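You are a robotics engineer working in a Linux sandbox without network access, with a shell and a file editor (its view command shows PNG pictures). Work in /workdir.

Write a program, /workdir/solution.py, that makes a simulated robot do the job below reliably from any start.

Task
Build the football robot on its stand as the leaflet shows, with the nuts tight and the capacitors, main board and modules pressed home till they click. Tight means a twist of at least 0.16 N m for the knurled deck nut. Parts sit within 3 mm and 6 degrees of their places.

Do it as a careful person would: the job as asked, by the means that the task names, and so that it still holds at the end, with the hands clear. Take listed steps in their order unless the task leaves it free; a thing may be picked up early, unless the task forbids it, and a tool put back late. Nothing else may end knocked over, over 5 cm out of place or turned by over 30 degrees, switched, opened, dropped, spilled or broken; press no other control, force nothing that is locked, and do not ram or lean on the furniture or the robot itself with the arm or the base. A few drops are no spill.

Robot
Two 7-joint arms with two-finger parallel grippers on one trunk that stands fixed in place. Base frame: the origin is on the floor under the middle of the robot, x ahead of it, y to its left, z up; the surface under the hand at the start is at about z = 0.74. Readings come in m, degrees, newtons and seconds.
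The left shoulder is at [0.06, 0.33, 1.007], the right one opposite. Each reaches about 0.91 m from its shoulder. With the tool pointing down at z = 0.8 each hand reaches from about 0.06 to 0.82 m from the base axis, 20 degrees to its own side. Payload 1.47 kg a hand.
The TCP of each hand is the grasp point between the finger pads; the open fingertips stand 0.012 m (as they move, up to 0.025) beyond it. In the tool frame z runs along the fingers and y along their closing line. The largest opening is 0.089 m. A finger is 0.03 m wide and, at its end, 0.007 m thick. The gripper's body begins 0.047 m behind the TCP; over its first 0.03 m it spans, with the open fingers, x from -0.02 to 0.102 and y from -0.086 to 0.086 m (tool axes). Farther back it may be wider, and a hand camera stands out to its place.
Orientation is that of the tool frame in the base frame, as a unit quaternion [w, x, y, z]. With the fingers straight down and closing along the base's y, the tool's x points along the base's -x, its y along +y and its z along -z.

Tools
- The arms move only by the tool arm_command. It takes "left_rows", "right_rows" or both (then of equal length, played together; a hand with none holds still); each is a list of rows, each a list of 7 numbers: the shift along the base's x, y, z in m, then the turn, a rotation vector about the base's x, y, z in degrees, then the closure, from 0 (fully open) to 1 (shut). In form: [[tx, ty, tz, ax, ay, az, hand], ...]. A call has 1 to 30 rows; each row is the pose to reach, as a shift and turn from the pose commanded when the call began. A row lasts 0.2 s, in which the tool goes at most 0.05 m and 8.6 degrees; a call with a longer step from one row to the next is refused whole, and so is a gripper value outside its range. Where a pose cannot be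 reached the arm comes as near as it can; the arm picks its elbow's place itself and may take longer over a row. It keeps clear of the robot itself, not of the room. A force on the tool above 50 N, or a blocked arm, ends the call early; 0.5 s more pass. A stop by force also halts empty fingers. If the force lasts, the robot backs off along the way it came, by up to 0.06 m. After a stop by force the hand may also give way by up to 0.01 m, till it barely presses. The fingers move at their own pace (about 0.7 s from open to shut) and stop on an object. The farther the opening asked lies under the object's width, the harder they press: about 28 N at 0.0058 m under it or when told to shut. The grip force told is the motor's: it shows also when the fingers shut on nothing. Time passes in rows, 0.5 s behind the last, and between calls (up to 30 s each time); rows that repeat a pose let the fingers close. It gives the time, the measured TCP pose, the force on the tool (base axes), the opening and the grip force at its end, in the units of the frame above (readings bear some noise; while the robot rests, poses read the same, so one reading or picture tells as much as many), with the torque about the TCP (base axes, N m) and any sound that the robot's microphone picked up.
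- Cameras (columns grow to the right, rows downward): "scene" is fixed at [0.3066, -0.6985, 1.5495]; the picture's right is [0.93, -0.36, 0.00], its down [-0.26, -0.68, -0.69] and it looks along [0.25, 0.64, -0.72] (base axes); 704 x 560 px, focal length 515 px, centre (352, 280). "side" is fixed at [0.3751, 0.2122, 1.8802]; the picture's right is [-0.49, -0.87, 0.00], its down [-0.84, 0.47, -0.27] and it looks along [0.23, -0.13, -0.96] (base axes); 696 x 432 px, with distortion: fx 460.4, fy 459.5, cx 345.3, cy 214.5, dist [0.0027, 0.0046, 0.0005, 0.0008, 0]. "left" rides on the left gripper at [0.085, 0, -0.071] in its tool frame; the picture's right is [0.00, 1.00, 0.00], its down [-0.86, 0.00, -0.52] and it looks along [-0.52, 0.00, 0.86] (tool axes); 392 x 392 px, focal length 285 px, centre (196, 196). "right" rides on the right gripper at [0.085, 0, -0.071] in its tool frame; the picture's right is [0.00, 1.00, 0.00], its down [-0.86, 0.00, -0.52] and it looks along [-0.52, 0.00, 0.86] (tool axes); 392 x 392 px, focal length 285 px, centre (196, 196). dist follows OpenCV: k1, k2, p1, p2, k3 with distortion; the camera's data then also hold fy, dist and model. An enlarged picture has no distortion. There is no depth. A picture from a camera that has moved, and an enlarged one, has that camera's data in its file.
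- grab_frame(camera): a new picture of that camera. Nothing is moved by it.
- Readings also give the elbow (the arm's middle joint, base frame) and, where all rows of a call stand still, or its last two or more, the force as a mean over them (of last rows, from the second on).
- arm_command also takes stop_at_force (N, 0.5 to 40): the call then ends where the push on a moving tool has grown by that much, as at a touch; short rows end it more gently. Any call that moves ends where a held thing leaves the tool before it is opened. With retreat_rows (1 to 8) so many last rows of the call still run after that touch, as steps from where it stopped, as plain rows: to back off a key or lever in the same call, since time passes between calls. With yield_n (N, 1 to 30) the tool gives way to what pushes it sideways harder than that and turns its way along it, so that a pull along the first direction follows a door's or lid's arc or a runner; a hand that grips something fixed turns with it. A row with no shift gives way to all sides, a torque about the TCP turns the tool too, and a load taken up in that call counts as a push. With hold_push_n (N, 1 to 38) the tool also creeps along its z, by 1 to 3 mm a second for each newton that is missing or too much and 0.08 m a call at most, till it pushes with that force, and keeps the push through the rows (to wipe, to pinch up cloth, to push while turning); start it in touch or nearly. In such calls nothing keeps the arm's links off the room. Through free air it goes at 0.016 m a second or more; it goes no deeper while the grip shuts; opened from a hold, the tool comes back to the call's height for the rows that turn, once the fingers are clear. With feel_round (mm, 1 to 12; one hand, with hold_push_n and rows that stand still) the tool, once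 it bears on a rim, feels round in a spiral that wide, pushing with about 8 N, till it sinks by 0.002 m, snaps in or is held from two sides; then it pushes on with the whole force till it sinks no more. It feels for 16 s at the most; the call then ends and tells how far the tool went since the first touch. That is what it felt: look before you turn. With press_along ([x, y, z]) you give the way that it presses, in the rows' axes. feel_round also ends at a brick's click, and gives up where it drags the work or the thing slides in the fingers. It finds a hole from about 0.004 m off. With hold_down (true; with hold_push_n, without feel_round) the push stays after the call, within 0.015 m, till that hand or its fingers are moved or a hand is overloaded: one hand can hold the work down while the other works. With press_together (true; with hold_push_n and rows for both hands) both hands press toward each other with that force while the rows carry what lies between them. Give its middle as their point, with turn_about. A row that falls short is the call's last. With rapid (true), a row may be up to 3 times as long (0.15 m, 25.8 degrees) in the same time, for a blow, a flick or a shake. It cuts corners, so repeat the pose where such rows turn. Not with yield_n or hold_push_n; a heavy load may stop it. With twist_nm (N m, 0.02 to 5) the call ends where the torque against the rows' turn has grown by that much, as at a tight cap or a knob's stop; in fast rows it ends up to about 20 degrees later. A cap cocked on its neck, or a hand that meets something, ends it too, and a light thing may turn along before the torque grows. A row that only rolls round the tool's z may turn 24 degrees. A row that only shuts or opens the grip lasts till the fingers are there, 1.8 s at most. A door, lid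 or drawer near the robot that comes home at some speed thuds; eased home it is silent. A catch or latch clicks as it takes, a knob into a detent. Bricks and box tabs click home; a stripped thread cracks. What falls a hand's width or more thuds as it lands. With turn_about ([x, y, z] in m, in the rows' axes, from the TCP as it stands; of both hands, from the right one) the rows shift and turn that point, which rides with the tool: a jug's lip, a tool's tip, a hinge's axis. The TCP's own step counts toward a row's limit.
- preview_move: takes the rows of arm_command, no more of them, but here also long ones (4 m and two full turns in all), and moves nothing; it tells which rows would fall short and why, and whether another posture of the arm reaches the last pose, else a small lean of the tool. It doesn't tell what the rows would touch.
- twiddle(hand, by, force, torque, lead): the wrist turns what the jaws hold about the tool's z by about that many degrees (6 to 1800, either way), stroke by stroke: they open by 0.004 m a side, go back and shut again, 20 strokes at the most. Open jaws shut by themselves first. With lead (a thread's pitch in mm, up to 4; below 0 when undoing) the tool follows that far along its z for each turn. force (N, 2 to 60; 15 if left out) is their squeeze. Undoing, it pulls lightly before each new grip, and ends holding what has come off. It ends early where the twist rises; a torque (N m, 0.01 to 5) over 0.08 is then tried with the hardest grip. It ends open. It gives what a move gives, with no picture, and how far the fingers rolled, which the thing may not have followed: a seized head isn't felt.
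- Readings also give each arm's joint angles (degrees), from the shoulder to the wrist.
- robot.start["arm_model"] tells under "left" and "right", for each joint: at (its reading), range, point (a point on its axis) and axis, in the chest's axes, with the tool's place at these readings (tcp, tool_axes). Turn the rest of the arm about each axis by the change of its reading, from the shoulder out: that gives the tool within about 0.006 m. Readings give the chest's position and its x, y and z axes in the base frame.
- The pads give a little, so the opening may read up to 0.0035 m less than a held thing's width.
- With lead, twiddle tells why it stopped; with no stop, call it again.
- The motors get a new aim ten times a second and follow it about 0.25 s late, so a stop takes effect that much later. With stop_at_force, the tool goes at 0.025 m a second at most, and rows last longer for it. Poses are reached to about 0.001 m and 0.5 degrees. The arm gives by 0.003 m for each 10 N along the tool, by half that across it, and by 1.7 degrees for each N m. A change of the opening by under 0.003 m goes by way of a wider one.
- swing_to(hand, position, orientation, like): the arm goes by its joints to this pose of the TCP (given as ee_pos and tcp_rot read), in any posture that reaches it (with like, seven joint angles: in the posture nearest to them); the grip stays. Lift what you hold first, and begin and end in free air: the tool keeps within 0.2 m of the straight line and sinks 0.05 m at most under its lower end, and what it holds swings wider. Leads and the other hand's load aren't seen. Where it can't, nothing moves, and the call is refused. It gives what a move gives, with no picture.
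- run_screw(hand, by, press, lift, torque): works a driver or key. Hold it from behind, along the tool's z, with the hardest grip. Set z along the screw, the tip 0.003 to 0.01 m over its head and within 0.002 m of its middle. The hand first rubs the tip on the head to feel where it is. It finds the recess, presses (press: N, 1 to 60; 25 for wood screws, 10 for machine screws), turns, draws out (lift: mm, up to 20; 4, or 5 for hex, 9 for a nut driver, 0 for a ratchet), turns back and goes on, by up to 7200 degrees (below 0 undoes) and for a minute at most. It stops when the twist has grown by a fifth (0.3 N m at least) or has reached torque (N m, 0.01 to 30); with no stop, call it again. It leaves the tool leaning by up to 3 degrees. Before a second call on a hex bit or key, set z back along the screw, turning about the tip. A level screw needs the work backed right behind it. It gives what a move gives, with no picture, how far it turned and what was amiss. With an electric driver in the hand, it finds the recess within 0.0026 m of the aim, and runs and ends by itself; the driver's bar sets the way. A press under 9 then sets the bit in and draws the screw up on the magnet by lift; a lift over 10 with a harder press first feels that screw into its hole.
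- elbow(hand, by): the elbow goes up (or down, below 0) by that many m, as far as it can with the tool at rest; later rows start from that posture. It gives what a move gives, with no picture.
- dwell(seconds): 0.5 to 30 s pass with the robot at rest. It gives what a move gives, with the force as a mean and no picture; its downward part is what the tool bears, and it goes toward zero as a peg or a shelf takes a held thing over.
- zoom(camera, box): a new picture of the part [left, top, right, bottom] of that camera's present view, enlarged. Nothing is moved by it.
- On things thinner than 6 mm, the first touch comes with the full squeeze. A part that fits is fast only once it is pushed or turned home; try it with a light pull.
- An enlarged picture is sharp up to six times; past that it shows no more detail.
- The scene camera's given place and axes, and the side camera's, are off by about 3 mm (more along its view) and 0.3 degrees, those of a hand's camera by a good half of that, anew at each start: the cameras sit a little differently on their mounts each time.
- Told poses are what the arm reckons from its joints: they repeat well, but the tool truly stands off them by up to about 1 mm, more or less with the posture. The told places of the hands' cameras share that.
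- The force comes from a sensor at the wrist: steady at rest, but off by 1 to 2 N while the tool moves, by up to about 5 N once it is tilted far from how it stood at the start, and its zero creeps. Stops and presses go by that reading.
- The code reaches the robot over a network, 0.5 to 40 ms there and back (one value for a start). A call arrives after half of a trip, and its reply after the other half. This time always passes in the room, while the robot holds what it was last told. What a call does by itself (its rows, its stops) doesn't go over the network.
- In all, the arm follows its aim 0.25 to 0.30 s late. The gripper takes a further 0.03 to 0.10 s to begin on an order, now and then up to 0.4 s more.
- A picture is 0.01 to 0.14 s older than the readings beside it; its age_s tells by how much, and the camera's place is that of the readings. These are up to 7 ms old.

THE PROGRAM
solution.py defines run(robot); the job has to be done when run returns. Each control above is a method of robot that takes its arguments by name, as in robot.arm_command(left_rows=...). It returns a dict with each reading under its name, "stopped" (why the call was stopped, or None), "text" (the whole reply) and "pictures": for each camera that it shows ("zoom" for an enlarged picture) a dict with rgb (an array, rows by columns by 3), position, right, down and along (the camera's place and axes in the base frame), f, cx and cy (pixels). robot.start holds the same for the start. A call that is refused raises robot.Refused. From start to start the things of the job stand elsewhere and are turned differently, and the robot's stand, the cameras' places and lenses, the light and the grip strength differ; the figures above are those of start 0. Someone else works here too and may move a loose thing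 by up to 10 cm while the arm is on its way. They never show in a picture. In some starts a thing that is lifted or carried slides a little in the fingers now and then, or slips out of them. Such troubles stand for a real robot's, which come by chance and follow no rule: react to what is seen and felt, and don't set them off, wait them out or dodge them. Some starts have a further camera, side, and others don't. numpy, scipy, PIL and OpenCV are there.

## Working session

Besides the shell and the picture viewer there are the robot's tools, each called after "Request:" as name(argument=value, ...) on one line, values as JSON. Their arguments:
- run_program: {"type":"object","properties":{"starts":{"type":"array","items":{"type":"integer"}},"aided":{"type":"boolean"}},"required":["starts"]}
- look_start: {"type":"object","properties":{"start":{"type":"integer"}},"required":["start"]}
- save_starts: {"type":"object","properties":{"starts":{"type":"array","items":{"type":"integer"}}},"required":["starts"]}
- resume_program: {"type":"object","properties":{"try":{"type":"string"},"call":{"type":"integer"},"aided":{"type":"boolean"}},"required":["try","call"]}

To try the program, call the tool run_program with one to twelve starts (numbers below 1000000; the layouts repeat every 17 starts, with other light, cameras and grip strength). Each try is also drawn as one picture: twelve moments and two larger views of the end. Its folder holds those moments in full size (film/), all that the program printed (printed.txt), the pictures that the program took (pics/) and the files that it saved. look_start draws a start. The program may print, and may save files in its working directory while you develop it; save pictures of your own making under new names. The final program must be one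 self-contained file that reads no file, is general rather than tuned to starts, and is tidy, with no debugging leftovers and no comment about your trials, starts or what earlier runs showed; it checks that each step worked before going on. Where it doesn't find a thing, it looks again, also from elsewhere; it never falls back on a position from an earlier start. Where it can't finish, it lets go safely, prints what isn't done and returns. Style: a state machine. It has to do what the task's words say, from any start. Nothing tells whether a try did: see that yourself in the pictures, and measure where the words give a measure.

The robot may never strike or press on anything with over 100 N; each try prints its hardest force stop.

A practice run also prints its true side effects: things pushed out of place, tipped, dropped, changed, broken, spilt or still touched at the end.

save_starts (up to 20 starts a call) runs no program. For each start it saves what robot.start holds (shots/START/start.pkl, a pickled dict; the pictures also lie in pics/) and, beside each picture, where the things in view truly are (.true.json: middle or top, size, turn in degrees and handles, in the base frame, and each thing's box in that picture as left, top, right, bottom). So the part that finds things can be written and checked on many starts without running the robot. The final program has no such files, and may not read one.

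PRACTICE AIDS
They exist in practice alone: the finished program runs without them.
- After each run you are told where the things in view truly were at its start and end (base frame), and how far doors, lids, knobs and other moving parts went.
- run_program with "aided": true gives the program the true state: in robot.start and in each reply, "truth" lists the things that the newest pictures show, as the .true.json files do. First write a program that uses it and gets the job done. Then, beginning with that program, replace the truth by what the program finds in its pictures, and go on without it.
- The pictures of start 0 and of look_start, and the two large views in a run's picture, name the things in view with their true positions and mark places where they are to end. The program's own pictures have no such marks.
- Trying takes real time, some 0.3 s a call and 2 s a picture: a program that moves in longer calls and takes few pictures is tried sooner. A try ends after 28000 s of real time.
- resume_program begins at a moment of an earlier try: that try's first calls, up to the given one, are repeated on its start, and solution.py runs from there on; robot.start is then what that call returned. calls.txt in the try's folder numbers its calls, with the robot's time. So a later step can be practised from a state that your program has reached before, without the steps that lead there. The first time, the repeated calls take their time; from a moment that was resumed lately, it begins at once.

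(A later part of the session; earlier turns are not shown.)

```bash
cd /workdir && wc -l src/*.py dev/*.py && cat src/10_geometry.py src/20_models.py
```

```text
  242 src/10_geometry.py
   70 src/15_paints.py
  106 src/20_models.py
  397 src/30_vision.py
  182 src/35_finding.py
  151 src/40_hands.py
  198 src/50_planning.py
   83 dev/base.py
   36 dev/data.py
   27 dev/fit0.py
   15 dev/fit1.py
   20 dev/fit2.py
   15 dev/fit3.py
   74 dev/measure.py
   14 dev/mont.py
   14 dev/ortho.py
   66 dev/shapes0.py
   20 dev/t_plan.py
    8 dev/t_search.py
    7 dev/truth.py
   25 dev/x_survey.py
 1770 total
import dataclasses
import functools
import itertools

import cv2
import numpy as np
from scipy import ndimage
from scipy.spatial import ConvexHull, cKDTree
from scipy.spatial.transform import Rotation

# ---------------------------------------------------------------- geometry

X, Y, Z = np.eye(3)


def unit(v):
    v = np.asarray(v, float)
    return v / np.maximum(np.linalg.norm(v, axis=-1, keepdims=True), 1e-12)


def pose(at=(0, 0, 0), rot=None):
    """A 4 x 4 pose from a place and a rotation matrix."""
    T = np.eye(4)
    T[:3, 3] = at
    if rot is not None:
        T[:3, :3] = rot
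    return T


def shift(x=0.0, y=0.0, z=0.0):
    return pose((x, y, z))


def turn(axis, degrees=1.0):
    """The pose that turns about an axis through the origin."""
    return pose(rot=Rotation.from_rotvec(np.asarray(axis, float) * degrees, degrees=True).as_matrix())


def inv(T):
    return pose(-T[:3, :3].T @ T[:3, 3], T[:3, :3].T)


def apply(T, points):
    return np.asarray(points, float) @ T[:3, :3].T + T[:3, 3]


def rotvec(T):
    return Rotation.from_matrix(T[:3, :3]).as_rotvec(degrees=True)


def nudge(T, step):
    """T shifted by step[:3] and turned about its own origin by the rotation vector step[3:]."""
    return pose(T[:3, 3] + step[:3], turn(step[3:])[:3, :3] @ T[:3, :3])


def offset(T, ref):
    """The step that nudges ref onto T."""
    return np.r_[T[:3, 3] - ref[:3, 3], rotvec(T @ inv(ref))]


def apart(A, B):
    """Distance and angle between two poses."""
    step = offset(A, B)
    return np.linalg.norm(step[:3]), np.linalg.norm(step[3:])


def angle(a, b):
    return np.degrees(np.arccos(np.clip(unit(a) @ unit(b), -1, 1)))


def swing(a, b):
    """The shortest turn that takes direction a to direction b."""
    return turn(unit(np.cross(a, b)), angle(a, b))


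def heading(v):
    return np.degrees(np.arctan2(v[1], v[0]))


def arc(radius, start, stop, count):
    a = np.radians(np.linspace(start, stop, count))
    return radius * np.c_[np.cos(a), np.sin(a)]


def spread(lo, hi, step):
    """The middles of equal pieces of about that length."""
    count = int(abs(hi - lo) / step + 0.937) or 1
    return lo + (hi - lo) * (np.arange(count) + 0.5) / count


# ---------------------------------------------------------------- solid models

class Solid:
    """A convex prism of one paint: a counter-clockwise outline swept from lo to hi along a frame's z."""

    def __init__(self, outline, lo, hi, paint, frame=np.eye(4), bevel=0.0, radius=None):
        self.outline, self.lo, self.hi = np.asarray(outline, float), lo, hi
        self.paint, self.frame, self.bevel, self.radius = paint, frame, bevel, radius
        self.sides = np.roll(self.outline, -1, 0) - self.outline
        self.normals = unit(np.c_[self.sides[:, 1], -self.sides[:, 0], np.zeros(len(self.sides))])

    def moved(self, T):
        return Solid(self.outline, self.lo, self.hi, self.paint, T @ self.frame, self.bevel, self.radius)

    def planes(self):
        normals = np.r_[self.normals, [Z, -Z]]
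        reach = np.r_[np.sum(self.normals[:, :2] * self.outline, 1), self.hi, -self.lo]
        normals = normals @ self.frame[:3, :3].T
        return np.c_[normals, reach + normals @ self.frame[:3, 3]]

    def corners(self):
        return apply(self.frame, [[*p, z] for p in self.outline for z in (self.lo, self.hi)])

    def rim(self, step):
        """Places round the outline, with their outward normals."""
        if self.radius:
            a = spread(0, 2 * np.pi, min(step / self.radius, 0.6))
            return [(self.radius * n, n) for n in np.c_[np.cos(a), np.sin(a), 0 * a]]
        return [(np.r_[p + side * s, 0], n) for p, side, n in zip(self.outline, self.sides, self.normals)
                for s in spread(0, 1, step / np.linalg.norm(side))]

    def edges(self, step):
        """Rows of: centre of rounding, tangent, both face normals (zero on a rod's side), rounding radius."""
        b, rows = self.bevel, []
        flat = self.hi - self.lo < 0.3
        for p, n in self.rim(step):
            for z, up in ((self.hi, Z),) if flat else ((self.lo, -Z), (self.hi, Z)):
                rows.append([*(p + z * Z - b * (n + up)), *np.cross(Z, n), *n, *up, b])
        for z in () if flat else spread(self.lo + b, self.hi - b, step):
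            if self.radius:
                rows += [[0, 0, z, 0, 0, way, 0, 0, 0, 0, 0, 0, self.radius] for way in (1, -1)]
                continue
            for p, n, m in zip(self.outline, self.normals, np.roll(self.normals, 1, 0)):
                if n @ m < 0.9:
                    rows.append([*(np.r_[p, z] - b * (n + m)), *Z, *n, *m, b])
        rows = np.array(rows)
        rows[:, :12] = (rows[:, :12].reshape(-1, 3) @ self.frame[:3, :3].T).reshape(-1, 12)
        rows[:, :3] += self.frame[:3, 3]
        return rows

    def skin(self, step):
        """Rows of: a point of the surface, its normal, the area that it stands for."""
        rim, heights = self.rim(step), spread(self.lo, self.hi, step)
        area = np.linalg.norm(self.sides, axis=1).sum() * (self.hi - self.lo) / len(rim) / len(heights)
        rows = [[*(p + z * Z), *n, area] for p, n in rim for z in heights] if area > 0.1 * step else []
        (x0, y0), (x1, y1) = self.outline.min(0), self.outline.max(0)
        grid = np.array([[x, y] for x in spread(x0, x1, step) for y in spread(y0, y1, step)])
        inside = grid[(grid @ self.normals[:, :2].T <= np.sum(self.normals[:, :2] * self.outline, 1)).all(1)]
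        area = (x1 - x0) * (y1 - y0) / len(grid)
        rows += [[*p, z, *up, area] for p in inside for z, up in ((self.lo, -Z), (self.hi, Z))]
        rows = np.array(rows).reshape(-1, 7)
        return np.c_[apply(self.frame, rows[:, :3]), rows[:, 3:6] @ self.frame[:3, :3].T, rows[:, 6]]


def span(extent):
    """A pair of limits; one number stands for a width about zero."""
    return (-extent / 2, extent / 2) if np.isscalar(extent) else tuple(sorted(extent))


def box(xs, ys, zs, paint, bevel=0.0):
    (x0, x1), (y0, y1) = span(xs), span(ys)
    return Solid([[x0, y0], [x1, y0], [x1, y1], [x0, y1]], *span(zs), paint, bevel=bevel)


def rod(axis, through, diameter, ends, paint, bevel=0.0):
    """A cylinder through a point; its ends are measured from there along the axis."""
    count = 8 if diameter < 8 else 14 if diameter < 30 else 22
    outline = arc(diameter / (1 + np.cos(np.pi / count)), 0, 360, count + 1)[:-1]
    frame = pose(through) @ (turn(X, 180) if axis[2] == -1 else swing(Z, axis))
    return Solid(outline, *span(ends), paint, frame, bevel, diameter / 2)


def patch(xs, ys, z, paint):
    return box(xs, ys, (z - 0.05, z + 0.05), paint)


def spot(axis, at, diameter, paint):
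    return rod(axis, at, diameter, 0.1, paint)


def fence(xs, ys, wall, height, paint):
    """Four walls round a pocket."""
    (x0, x1), (y0, y1), zs = span(xs), span(ys), (0, height)
    return [box((x0 - wall, x1 + wall), ends, zs, paint) for ends in ((y0 - wall, y0), (y1, y1 + wall))] + \
           [box(ends, ys, zs, paint) for ends in ((x0 - wall, x0), (x1, x1 + wall))]


def placed(T, solids):
    return [s.moved(T) for s in solids]


class Shape:
    """Solids that move as one, with the samples that fitting and clearance checks need."""

    def __init__(self, solids, step=2.0):
        self.solids, self.step = solids, step
        planes = [s.planes() for s in solids]
        self.planes = np.concatenate(planes)
        self.first = np.cumsum([0] + [len(p) for p in planes[:-1]])
        self.paints = np.array([PAINT_NAMES.index(s.paint) for s in solids])
        corners = np.concatenate([s.corners() for s in solids])
        self.corners = corners[ConvexHull(corners).vertices]
        self.middle = (corners.min(0) + corners.max(0)) / 2
        self.radius = np.linalg.norm(corners - self.middle, axis=1).max()
        self.round = all(s.radius and abs(s.frame[2, 2]) > 0.99 for s in solids)

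    def edges(self):
        """Edge samples and the solid of each."""
        rows = [s.edges(self.step) for s in self.solids]
        return np.concatenate(rows), np.repeat(np.arange(len(rows)), [len(r) for r in rows])

    def skin(self):
        """Surface samples that lie open, and the paint of each."""
        rows = [s.skin(1.6 * self.step) for s in self.solids]
        paints = np.repeat(self.paints, [len(r) for r in rows])
        rows = np.concatenate(rows)
        lies_open = self.distance(rows[:, :3] + 0.02 * rows[:, 3:6]) > 0
        return rows[lies_open], paints[lies_open]

    def cloud(self):
        return np.r_[self.skin[0][:, :3], self.corners]

    def distance(self, points):
        """About how far points lie outside the shape; below zero inside."""
        beyond = points @ self.planes[:, :3].T - self.planes[:, 3]
        return np.maximum.reduceat(beyond, self.first, 1).min(1)

    def cast(self, origins, rays):
        """Distance to the first hit of each ray (inf where none) and the solid that is hit."""
        planes = self.planes.astype(np.float32)
        slope = rays.astype(np.float32) @ planes[:, :3].T
        slope[np.abs(slope) < 1e-7] = 1e-7
        t = (planes[:, 3] - np.atleast_2d(origins).astype(np.float32) @ planes[:, :3].T) / slope
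        enter = np.maximum.reduceat(np.where(slope < 0, t, -np.inf), self.first, 1)
        leave = np.minimum.reduceat(np.where(slope > 0, t, np.inf), self.first, 1)
        enter[(enter > leave) | (enter < 0)] = np.inf
        return enter.min(1), enter.argmin(1)


# ---------------------------------------------------------------- the things of the job
# Each part is modelled as it sits in the finished robot: x to the right, y to the back, z up from its foot.

TABLE = 740.0
CHASSIS_TOP = 27.3
DECK_LEVEL, DECK_THICK = 58.0, 2.5
POSTS, POST_HEIGHT = ((0, 25), (76, 10), (-76, 10)), 73.0
WHEELS = [turn(Z, a - 90) @ shift(58.15) for a in (136, -136, 59, -59)]


def ring(x, y):
    outer, inner = arc(14.9, 15, 375, 13), arc(11.9, 15, 375, 13)
    return [Solid([inner[k], outer[k], outer[k + 1], inner[k + 1]], 0, 8.2, "black", shift(x, y)) for k in range(12)]


def chassis_solids():
    plate = [(44.7, -70), (79.5, -11), (72.9, 31.2), (28.2, 74.5)]
    solids = [Solid(plate + [(-x, y) for x, y in plate[::-1]], -3, 0, "metal")]
    solids += [Solid(np.r_[arc(87.5, a, b, 6), arc(74, b, a, 2)], -3, 0, "metal")
               for a, b in ((-9.5, 24.5), (68, 112), (155.5, 189.5))]
    solids += ring(34, 2) + ring(-34, 2)
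    solids += fence(27.6, (-42.9, 8.9), 2.5, 6.8, "orange") + fence(37.2, (57.9, 79.1), 2.2, 16, "orange")
    solids += [rod(Z, (x, y, 0), 5.9, (0, POST_HEIGHT), "metal", 0.5) for x, y in POSTS]
    pins = [(32, -60, 0), (-32, -60, 0)] + [apply(T, (0, y, 0)) for T in WHEELS for y in (12, -12)]
    solids += [rod(Z, pin, 4, (0, 7.2), "metal", 0.8) for pin in pins]
    return solids + [box(210, 210, (-CHASSIS_TOP, 8 - CHASSIS_TOP), "wood", 1)]


def drive_solids():
    solids = [box((-12, 14.7), 38, (0, 8), "metal"), box((12.1, 14.7), 38, (8, 56.1), "metal", 0.5),
              box((9.3, 12.1), 36.6, (17, 55), "green", 0.4), rod(X, (0, 0, 36), 35.6, (-7.9, 9.3), "black", 0.8),
              spot(-X, (-7.9, 0, 36), 12.6, "metal"), spot(X, (28.5, 0, 21.2), 5.5, "metal"),
              rod(X, (0, 0, 21.2), 37.5, (15.7, 19.7), "black"),
              rod(X, (0, 0, 21.2), 53.6, (19.7, 28.5), "metal", 0.5)]
    solids += [spot(way * Z, (0, y, 4 + 4 * way), 4.9, "black") for y in (12, -12) for way in (1, -1)]
    roller = rod(Y, (24.1, 0, 23), 10.6, 2.8, "black", 1)
    return solids + [roller.moved(shift(z=21.2) @ turn(X, k * 360 / 21)) for k in range(21)]


def module_solids(wide, deep, paint):
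    return [box(wide + 0.2, deep + 0.2, (0, 7), paint), box(wide, deep, (7, 16), paint, 0.6), patch(16, 6, 16, "white")]


def deck_solids():
    return [Solid(arc(87.5, -53.1, 233.1, 48), 0, DECK_THICK, "plate"), box(39.8, (-34.8, -20.9), (DECK_THICK, 13), "black"),
            patch(37.8, (57.6, 79.4), DECK_THICK, "table")] + [spot(Z, (x, y, DECK_THICK), 7.4, "table") for x, y in POSTS]


CHASSIS = Shape(chassis_solids(), 2.5)
DRIVE = Shape(drive_solids())
DECK = Shape(deck_solids(), 3)
SOLENOID = Shape([box(25.5, 50, (0, 2), "metal", 0.4), box(25.5, (-25, -22.5), (0, 27.8), "metal", 0.5),
                  box(25.5, (22.5, 25), (0, 27.8), "metal", 0.5), rod(Y, (0, 0, 14.9), 24.7, 45, "orange"),
                  rod(Y, (0, 0, 14.9), 7.9, (-42, -25), "metal"), box(34, (-44.6, -42), (7.7, 20.2), "metal", 0.5)])
DRIBBLER = Shape([box(75.9, 16, (42.2, 54), "blue", 1.4), box((26, 38), 16, (0, 42.2), "blue", 0.3),
                  box((-38, -26), 16, (0, 42.2), "blue", 0.3), rod(X, (0, 0, 30.8), 12.8, 52, "orange"),
                  spot(Z, (32, 0, 54.3), 4.4, "metal"), spot(Z, (-32, 0, 54.3), 4.4, "metal")])
CAPACITOR = Shape([rod(Z, (0, 0, 0), 22, (0, 50), "black", 1.4), spot(Z, (0, 0, 50), 17.1, "metal"),
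                   rod(Z, (0, 0, 0), 22.2, (29.7, 35.8), "yellow")], 1.5)
SLEEVE = Shape([rod(Z, (0, 0, 0), 12.9, (0, 58), "red", 0.5), spot(Z, (0, 0, 58), 6.8, "black"),
                spot(-Z, (0, 0, 0), 6.8, "black")], 1.5)
NUT = Shape([rod(Z, (0, 0, 0), 22.6, (0, 13.6), "yellow"), spot(Z, (0, 0, 13.6), 6.5, "black"),
             spot(-Z, (0, 0, 0), 6.5, "black")], 1.5)
BOARD = Shape([box(99.9, 56, (11.8, 13.9), "green"), box(22.1, 22.1, (13.9, 30.2), "metal"),
               box((-39, -27), 17.9, (13.9, 19.5), "blue", 0.3), box((25.5, 40.5), 14.9, (13.9, 19.5), "red", 0.3),
               patch((19.9, 46.1), 32.2, 13.9, "white"), patch((-46.1, -19.9), 32.2, 13.9, "white"),
               box(72.9, (-23.5, -18.1), (13.9, 17.3), "black")]
              + [rod(Z, (x, y, 0), 5, (0, 11.8), "yellow") for x in (45, -45) for y in (23, -23)], 2.5)
GYRO = Shape(module_solids(22.8, 22.8, "red"), 1.5)
RADIO = Shape(module_solids(19.8, 25.8, "blue"), 1.5)
BATTERY = Shape([box(34.6, 18.4, (0, 95), "black", 2.5), box(15, 8.4, (95, 109), "yellow", 1),
                 box((-9, 11), (-9.3, -9.2), (5, 51), "white"), box((10, 17.5), 18.6, (82, 95.1), "teal", 2.5),
                 box((-17.4, -17.3), 13, (22, 86), "metal"), box((17.3, 17.4), 13, (22, 81), "metal")], 2.5)
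RAIL = Shape([box(325, 50, (0, 11.5), "wood", 0.5)], 5)
RACK = Shape([box(250, 56, (0, 9), "wood", 0.5)] + placed(shift(82, 0, 9), fence(38, 23, 3, 16, "wood")), 5)
LEAFLET = Shape(placed(turn(X, 55.5), [box(420, (10, 312), (-3, 0), "paper"), patch((-200, 48), (287, 307), 0, "print")]
                       + [spot(Z, (82 * column, y, 0), 62, "print") for column in range(-2, 3) for y in (133, 225)]
                       + [spot(Z, (x, 50, 0), size, "print") for x, size in ((-160, 45), (-40, 68), (119, 68))]), 8)


# ---------------------------------------------------------------- the hand

FULL_OPENING = 89.0
CAMERA_SIZE, CAMERA_FOCUS = 392, 285.0
HAND_CAMERA = pose((85, 0, -71), np.array([Y, (-0.8571, 0, -0.5152), (-0.5152, 0, 0.8571)]).T)


def tip_depth(opening):
    """How far the fingertips stand beyond the TCP."""
    return np.sqrt(57 ** 2 - (opening / 2 - 8.5) ** 2) - 32.2


@functools.lru_cache(None)
def fingers(opening):
    """Both fingers with their links, in the tool frame."""
    y, z = opening / 2, tip_depth(opening)
    link = [(y + 3, z - 37), (y - 2, z - 72), (y + 25, z - 100), (y + 50 - y / 5, z - 64 - y / 3), (y + 17, z - 40)]
    one = [box(30, (y, y + 7), (z - 38, z), "finger"), box(17, (y + 7, y + 13), (z - 40, z - 8), "finger"),
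           Solid(link, -14, 14, "finger", pose(rot=np.array([Y, Z, X]).T))]
    return Shape(one + placed(turn(Z, 180), one), 4)


PALM = Shape([box(54, 102, (-110, -46), "finger"), box(76, 102, (-170, -110), "finger"),
              rod(Z, (0, 0, 0), 100, (-300, -170), "finger"), box((-57, -27), 34, (-124, -77), "finger")]
             + placed(HAND_CAMERA, [box(28, 26, (-27, 0), "finger"), box(14, (0, 80), (-21, -7), "finger")]), 6)
PALM_FRONT = Shape(PALM.solids[:1])
```

```bash
cd /workdir && cat src/40_hands.py src/50_planning.py
```

```text
# ---------------------------------------------------------------- the arms

DOWN = turn(Y, 180)
ARM_SPAN, WRIST_LENGTH, WRIST_OFFSET = 630.0, 246.8, 76.0
WINDING = 150.0


class Trouble(Exception):
    """A step did not work out."""


def tool_pose(at, yaw, pitch=0.0):
    """At yaw 0 the camera is on the robot's side; pitch swings the fingers toward the camera's side."""
    return pose(at) @ turn(Z, yaw) @ turn(Y, pitch) @ DOWN


def lean_of(T):
    return rotvec(swing(-Z, T[:3, 2]))


class Hand:
    """One arm with its gripper and camera."""

    def __init__(self, robot, name):
        self.robot, self.name, self.side = robot, name, 1 if name == "left" else -1
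        model = robot.start["arm_model"][name]
        self.shoulder = 1000 * (np.array(robot.start["chest position"])
                                + np.array(model["point"][0]) @ np.array(robot.start["chest axes"]))
        self.rest = tool_pose((300, 480 * self.side, 1080), 150 * self.side)
        self.mount, self.closure = Mount(), 0.0
        self.read(robot.start)

    def read(self, reply):
        def value(key):
            return np.array(reply[f"{self.name}_{key}"], float)

        w, *xyz = value("tcp_rot")
        self.pose = pose(1000 * value("ee_pos"), Rotation.from_quat([*xyz, w]).as_matrix())
        self.opening, self.joints = 1000 * float(value("opening")), value("joint angles")
        self.force = value("mean force" if f"{self.name}_mean force" in reply else "wrist_force")
        self.torque, self.stopped, self.text = value("wrist_torque"), reply["stopped"], reply["text"]

    # -- what the arm can reach

    def winding(self, T):
        """About the angle of the last joint at this pose."""
        yaw = heading((inv(turn(lean_of(T))) @ T @ DOWN)[:3, 0])
        return (yaw - heading(T[:3, 3] - self.shoulder) - 172 * self.side + 180) % 360 - 180

    def strain(self, T):
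        """From 0 for an easy pose to above 1 for one that is out of reach."""
        flange = T[:3, 3] - WRIST_LENGTH * T[:3, 2] - self.shoulder
        along = flange @ T[:3, 2]
        span = np.hypot(along, np.linalg.norm(flange - along * T[:3, 2]) - WRIST_OFFSET)
        inward = -angle(T[:3, 2], -Z) * np.cos(np.radians(heading(T[:3, 2]) - heading(flange)))
        return max((span - 430) / (ARM_SPAN - 430), (270 - span) / 100, (abs(self.winding(T)) - 90) / (WINDING - 90),
                   inward / 45, 0)

    def route(self, goals, length=42.0, degrees=7.5):
        """Poses from here through the goals in steps of that size, the wrist turning the way that is free."""
        poses, here = [], self.pose
        wound = self.winding(here)
        wound += 360 * round((self.side * self.joints[6] - wound) / 360)
        for goal in goals:
            wound_goal = self.winding(goal)
            if apart(goal, here)[1] < 20 and abs(wound_goal - wound) > 270:
                wound_goal += 360 * np.sign(wound - wound_goal)
            ends = np.array([[*T[:3, 3], *lean_of(T), w] for T, w in ((here, wound), (goal, wound_goal))])
            knots = np.linspace(ends[0], ends[1], 41)
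            yaws = np.unwrap([k[6] + heading(k[:3] - self.shoulder) + 172 * self.side for k in knots], period=360)
            knots[:, 6] = yaws
            steps = np.diff(knots, axis=0)
            cost = np.maximum(np.linalg.norm(steps[:, :3], axis=1) / length,
                              (np.linalg.norm(steps[:, 3:6], axis=1) + np.abs(steps[:, 6])) / degrees)
            cost = np.r_[0, np.cumsum(cost + 1e-9)]
            count = int(cost[-1] + 0.999)
            for at in np.r_[(np.arange(count) + 0.5) / count if count > 1 else [], 1] * cost[-1]:
                k = np.array([np.interp(at, cost, column) for column in knots.T])
                poses.append(pose(k[:3]) @ turn(k[3:6]) @ turn(Z, k[6]) @ DOWN)
            poses[-1], here, wound = goal, goal, wound_goal
        return poses

    def rows(self, poses, start):
        steps = [offset(T, start) for T in poses]
        return {f"{self.name}_rows": [[*map(float, s[:3] / 1000), *map(float, s[3:]), self.closure] for s in steps]}

    def can_follow(self, goals):
        poses = self.route(goals, 400, 60)
        try:
            reply = self.robot.preview_move(**self.rows(poses[:30], self.pose))
        except self.robot.Refused:
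            return True
        return "fall short" not in reply["text"]

    # -- moving

    def play(self, poses, **options):
        """Run through poses; true if nothing stopped the hand."""
        start = self.pose
        for k in range(0, len(poses), 30):
            self.read(self.robot.arm_command(**self.rows(poses[k:k + 30], start), **options))
            start = poses[k:k + 30][-1]
            if self.stopped:
                return False
        return True

    def go(self, *goals, pace=1.0):
        """Move through free air."""
        self.play(self.route(goals, 42 * pace, 7.5 * pace) + [goals[-1]])
        distance, degrees = apart(self.pose, goals[-1])
        if distance > 5 or degrees > 3:
            raise Trouble(f"the {self.name} hand fell short by {distance:.0f} mm and {degrees:.0f} degrees")

    def settle(self, goal, within=0.3):
        for _ in range(4):
            distance, degrees = apart(self.pose, goal)
            if distance < within and degrees < within:
                break
            self.play(self.route([goal], 10, 4) + [goal])

    def open_to(self, opening):
        self.closure = float(np.clip(1 - opening / FULL_OPENING, 0, 1))
        self.play([self.pose])

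    # -- seeing

    def picture(self, box=None):
        if box is None:
            data = self.robot.grab_frame(camera=self.name)["pictures"][self.name]
        else:
            data = self.robot.zoom(camera=self.name, box=[int(round(edge)) for edge in box])["pictures"]["zoom"]
        picture = Picture(data, self.mount)
        picture.tool = picture.told @ inv(HAND_CAMERA)
        picture.blockers = [(fingers(round(self.opening)), picture.tool), (PALM_FRONT, picture.tool)]
        return picture

    def close_up(self, points, margin=12.0):
        """An enlarged picture of these points."""
        local = apply(inv(self.pose @ HAND_CAMERA), points)
        pixels = CAMERA_SIZE / 2 + CAMERA_FOCUS * local[:, :2] / np.maximum(local[:, 2:], 20)
        lo, hi = np.clip([pixels.min(0), pixels.max(0)], 0, CAMERA_SIZE)
        half = np.clip((hi - lo).max() / 2 + margin * CAMERA_FOCUS / np.median(local[:, 2]), 40, CAMERA_SIZE / 2)
        middle = np.clip((lo + hi) / 2, half, CAMERA_SIZE - half).round()
        return self.picture([*(middle - int(half)), *(middle + int(half))])


def viewing(point, yaw, pitch, distance, above_axis=10.0):
    """The tool pose from which the camera sees a point that far off, so many degrees away from the fingers."""
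    camera = tool_pose((0, 0, 0), yaw, pitch) @ HAND_CAMERA
    sight = camera[:3, :3] @ turn(X, above_axis)[:3, 2]
    return tool_pose(point - distance * sight - camera[:3, 3], yaw, pitch)
# ---------------------------------------------------------------- the leaflet's steps and the grips for them

@dataclasses.dataclass(frozen=True, eq=False)
class Step:
    name: str
    seat: np.ndarray        # in the chassis' frame
    entry: float            # how high over its seat the part begins to engage
    ways: int = 1           # in how many turned ways it fits
    finish: str = "rest"    # or "click", or "screw"


BOARD_SEAT = shift(0, -28, DECK_LEVEL + DECK_THICK)
STEPS = [Step("solenoid", shift(0, -17), 6.8), Step("dribbler", shift(0, -60), 7.2, 2),
         *[Step("drive", T, 7.2) for T in WHEELS],
         *[Step("capacitor", shift(x, 2), 8.2, 24, "click") for x in (34, -34)],
         *[Step("sleeve", shift(*post), POST_HEIGHT, 24) for post in POSTS],
         Step("deck", shift(z=DECK_LEVEL), POST_HEIGHT - DECK_LEVEL),
         *[Step("nut", shift(*post, DECK_LEVEL + DECK_THICK), 12.5, 24, "screw") for post in POSTS],
         Step("board", BOARD_SEAT, 10.5, 1, "click"),
         Step("gyro", BOARD_SEAT @ shift(33, 0, 13.9), 5.6, 2, "click"),
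         Step("radio", BOARD_SEAT @ shift(-33, 0, 13.9), 5.6, 2, "click"),
         Step("battery", shift(0, 68.5), DECK_LEVEL + DECK_THICK)]


@dataclasses.dataclass(frozen=True, eq=False)
class Grip:
    tool: np.ndarray        # the tool's pose in the part's frame
    width: float
    pitch: float
    final: bool             # whether the part can be fitted from it


def grips(centre, width, bite, yaws, final=(0,), pitches=range(-60, 61, 12)):
    """Grips round a point of a part; the fingertips reach beyond that point by the bite."""
    return [Grip(tool_pose(centre, yaw, pitch) @ shift(z=bite - tip_depth(width)), width, pitch, pitch in final)
            for yaw in yaws for pitch in pitches]


ALONG_X, ALONG_Y, ALL_ROUND = (90, 270), (0, 180), range(0, 360, 15)
SLIGHT, STEEP = (-12, 0, 12), range(-108, 109, 12)
GRIPS = {
    "solenoid": grips((0, 0, 14.9), 24.7, 5, ALONG_X) + grips((0, 0, 14.9), 24.7, 8, ALONG_Y, (), ())
    + [Grip(shift(z=14.9) @ turn(Y, a) @ tool_pose((0, 0, 0), yaw) @ shift(z=6 - tip_depth(24.7)), 24.7, a, False)
       for a in range(-180, 180, 15) for yaw in ALONG_X if a],
    "dribbler": grips((0, 0, 48), 16, 9, ALONG_Y, SLIGHT) + grips((0, 0, 44), 76, 5, ALONG_X, (), STEEP),
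    "drive": grips((10.3, 0, 38), 36.4, 10, ALONG_X, SLIGHT, STEEP) + grips((24.1, 0, 21.2), 56.6, 7, ALONG_Y, (), STEEP),
    "capacitor": grips((0, 0, 45), 22, 4, ALL_ROUND, (0,), (0,)) + grips((0, 0, 34), 22, 5, ALL_ROUND, ()),
    "sleeve": grips((0, 0, 50), 12.9, 8, ALL_ROUND, SLIGHT, SLIGHT) + grips((0, 0, 46), 12.9, 4, ALL_ROUND, ()),
    "deck": grips((0, -27.85, 8), 13.9, 4.3, ALONG_Y, (0,), (0,)) + grips((0, -27.85, 9.5), 13.9, 1.5, ALONG_Y, (), (-15, 15)),
    "nut": grips((0, 0, 7), 22.6, 4.5, ALL_ROUND, (0,), (0,)) + grips((0, 0, 8.5), 22.6, 1, ALL_ROUND, ()),
    "board": grips((0, 0, 23), 22.1, 5, ALONG_X + ALONG_Y, (0,), (0,)) + grips((0, 0, 25), 22.1, 2, ALONG_Y, (), (-24, -12, 12, 24)),
    "gyro": grips((0, 0, 10), 22.8, 5, ALONG_X + ALONG_Y, (0,), (0,)) + grips((0, 0, 10), 22.8, 2, ALONG_X + ALONG_Y, ()),
    "radio": grips((0, 0, 10), 25.8, 5, ALONG_Y, (0,), (0,)) + grips((0, 0, 10), 19.8, 5, ALONG_X, (0,), (0,))
    + grips((0, 0, 10), 25.8, 2, ALONG_Y, ()) + grips((0, 0, 10), 19.8, 2, ALONG_X, ()),
    "battery": grips((0, 0, 84), 18.4, 10, ALONG_Y, SLIGHT, SLIGHT) + grips((0, 0, 62), 18.4, 6, ALONG_Y, ())
    + grips((0, 0, 62), 34.6, 3, ALONG_X, ()),
}
STANDING = {"drive": turn(Y, -13)}
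CARRY_LEVEL = TABLE + 125


def lowest(shape, T):
    return apply(T, shape.corners)[:, 2].min()


def hand_gap(tool, opening, others):
    """About how near the fingers and the palm come to other things or to the table."""
    return min(min(gap(shape, tool, others), lowest(shape, tool) - TABLE + 0.7) for shape in (fingers(round(opening)), PALM))


@dataclasses.dataclass
class Plan:
    hand: Hand
    grip: Grip
    opening: float          # of the fingers on their way to the part
    goal: np.ndarray        # the part's pose when it is let go
    final: bool


class Planner:
    """Finds a grip that takes a part to its seat, or else to a place where it can be gripped anew."""

    def __init__(self, scene, hands, thing, step, shunned):
        self.scene, self.hands, self.thing, self.step, self.shunned = scene, hands, thing, step, shunned
        self.shape, self.grips, self.others = thing.kind.shape, GRIPS[step.name], scene.bodies(thing)
        self.rooms = {}

    def room(self, tool, width, part, play):
        """The best opening for coming to a part or leaving it, and the room that the hand then has."""
        key = (tool.round(1) + 0).tobytes(), width, play
        if key not in self.rooms:
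            best = width, min(hand_gap(tool, width, self.others), gap(PALM, tool, [(self.shape, part)]))
            options = []
            for opening in (min(width + extra, FULL_OPENING) for extra in play if best[1] > 0.8):
                room = min(hand_gap(tool @ shift(z=-back), opening, self.others) for back in (0, 20, 45, 80))
                options.append((min(room, best[1] + 2, 0.5 * (opening - width) + 3 * (len(play) == 1)), opening))
                if room > 0.5 * (opening - width):
                    break
            self.rooms[key] = max(options)[::-1] if options else best
        return self.rooms[key]

    def effort(self, hand, part, grip, rise=None):
        """How hard it is to reach a grip, and to lift the part from there; inf if that cannot be done."""
        tool = part @ grip.tool
        if angle(tool[:3, 2], -Z) > 66:
            return np.inf
        rise = max(CARRY_LEVEL - lowest(self.shape, part), rise or 0)
        strain = max(hand.strain(tool), hand.strain(shift(z=rise) @ tool))
        return strain ** 3 + (angle(tool[:3, 2], -Z) / 50) ** 2 if strain < 1 else np.inf

    def cramp(self, part, grip, play=(16, 10, 6)):
        room = self.room(part @ grip.tool, grip.width, part, play)[1]
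        return 1.5 * max(1 - room / 5, 0) ** 2 if room > 0.8 else np.inf

    def picks(self, part, grips):
        """The ways of taking up a part that can be used: their cost, hand and grip."""
        grips = [grip for grip in grips if abs((part @ grip.tool)[2, 1]) < 0.42]
        ways = [(self.effort(hand, part, grip) + abs((part @ grip.tool)[2, 1]), hand, grip)
                for hand in self.hands for grip in grips]
        ways = [(cost + self.cramp(part, grip), hand, grip) for cost, hand, grip in ways if cost < np.inf]
        return sorted((way for way in ways if way[0] < np.inf), key=lambda way: way[0])

    def fittings(self):
        """For each hand and final grip, the cost of the best way to hold the part at its seat, and that seat."""
        seat, table, efforts = self.scene.all("chassis")[0].pose @ self.step.seat, {}, {}
        for hand, grip in itertools.product(self.hands, (grip for grip in self.grips if grip.final)):
            ways = []
            for part in (seat @ turn(Z, 360 * k / self.step.ways) for k in range(self.step.ways)):
                key = hand, ((part @ grip.tool).round(1) + 0).tobytes()
                if key not in efforts:
                    cost = self.effort(hand, part, grip, self.step.entry + 30) + abs(grip.pitch) / 25
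                    efforts[key] = cost + self.cramp(part, grip, (5,)) if cost < np.inf else cost
                ways.append((efforts[key], part))
            if min(cost for cost, _ in ways) < np.inf:
                table[hand, grip] = min(ways, key=lambda way: way[0])
        return table

    def to_seat(self, part):
        """Cost, hand and grip of the ways that take a part straight to its seat."""
        ways = [(cost + self.fittings[hand, grip][0], hand, grip)
                for cost, hand, grip in self.picks(part, {grip: 0 for _, grip in self.fittings})
                if (hand, grip) in self.fittings]
        return sorted(ways, key=lambda way: way[0])

    def free_places(self):
        """Some places on the table with room round them, near the stand if possible."""
        x0, _, _, _ = self.scene.table
        stand, here = self.scene.all("chassis")[0].pose[:3, 3], self.thing.middle
        grid = np.array([[x, y, TABLE + 8] for x in np.arange(x0 + 30 + self.shape.radius, 720, 25)
                         for y in np.arange(-500, 501, 25)])
        room = np.min([np.maximum(cKDTree(apply(T, shape.cloud)[:, :2]).query(grid[:, :2])[0], 0)
                       for shape, T in self.others], 0) - self.shape.radius
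        cost = (np.maximum(70 - room, 0) / 35) ** 2 + np.abs(grid[:, 0] - 500) / 300 \
            + np.abs(grid[:, 1] - stand[1]) / 700 + np.linalg.norm(grid - here, axis=1) / 1200
        places = []
        for k in np.argsort(cost):
            if room[k] > 12 and len(places) < 7 and all(np.linalg.norm(grid[k] - place) > 110 for _, place in places):
                places.append((cost[k], grid[k]))
        return places

    def by_way_of(self, part, attitude, onward):
        """Plans that put a part down in this attitude, such that there is a way onward from there."""
        picks = self.picks(part, self.grips)
        level = [way for way in picks if angle((attitude @ way[2].tool)[:3, 2], -Z) < 66
                 and abs((attitude @ way[2].tool)[2, 1]) < 0.3]
        ways = []
        for (cost, place), yaw in itertools.product(self.free_places(), range(0, 360, 20)):
            goal = turn(Z, yaw) @ attitude
            goal = shift(*(place - apply(goal, self.shape.middle))[:2], TABLE - lowest(self.shape, goal)) @ goal
            ways += [(cost + pick + self.effort(hand, goal, grip), hand, grip, goal) for pick, hand, grip in level[:10]]
        checked, after = [], {}
        for cost, hand, grip, goal in sorted(ways, key=lambda way: way[0]):
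            if cost == np.inf or (len(checked) >= 6 and cost > checked[0][0]) or len(after) > 25:
                break
            cost += self.cramp(goal, grip, (10,))
            if cost < np.inf and goal.tobytes() not in after:
                after[goal.tobytes()] = min((way[0] for way in onward(goal)), default=np.inf)
            if cost < np.inf and after[goal.tobytes()] < np.inf:
                checked = sorted(checked + [(cost + 0.5 * after[goal.tobytes()], hand, grip, goal)], key=lambda way: way[0])
        return checked

    def plans(self):
        """The plans for the part, best first."""
        part, standing = self.thing.pose, STANDING.get(self.step.name, np.eye(4))

        def plan(hand, grip, goal, final):
            return Plan(hand, grip, self.room(part @ grip.tool, grip.width, part, (16, 10, 6))[0], goal, final)

        def to_stand(goal):
            return self.picks(goal, [grip for grip in self.grips if angle((standing @ grip.tool)[:3, 2], -Z) < 55])

        for _, hand, grip in self.to_seat(part)[:4]:
            yield plan(hand, grip, self.fittings[hand, grip][1], True)
        for _, hand, grip, goal in self.by_way_of(part, standing, self.to_seat)[:4]:
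            yield plan(hand, grip, goal, False)
        for _, hand, grip, goal in self.by_way_of(part, pose(rot=part[:3, :3]), to_stand)[:4]:
            yield plan(hand, grip, goal, False)
```

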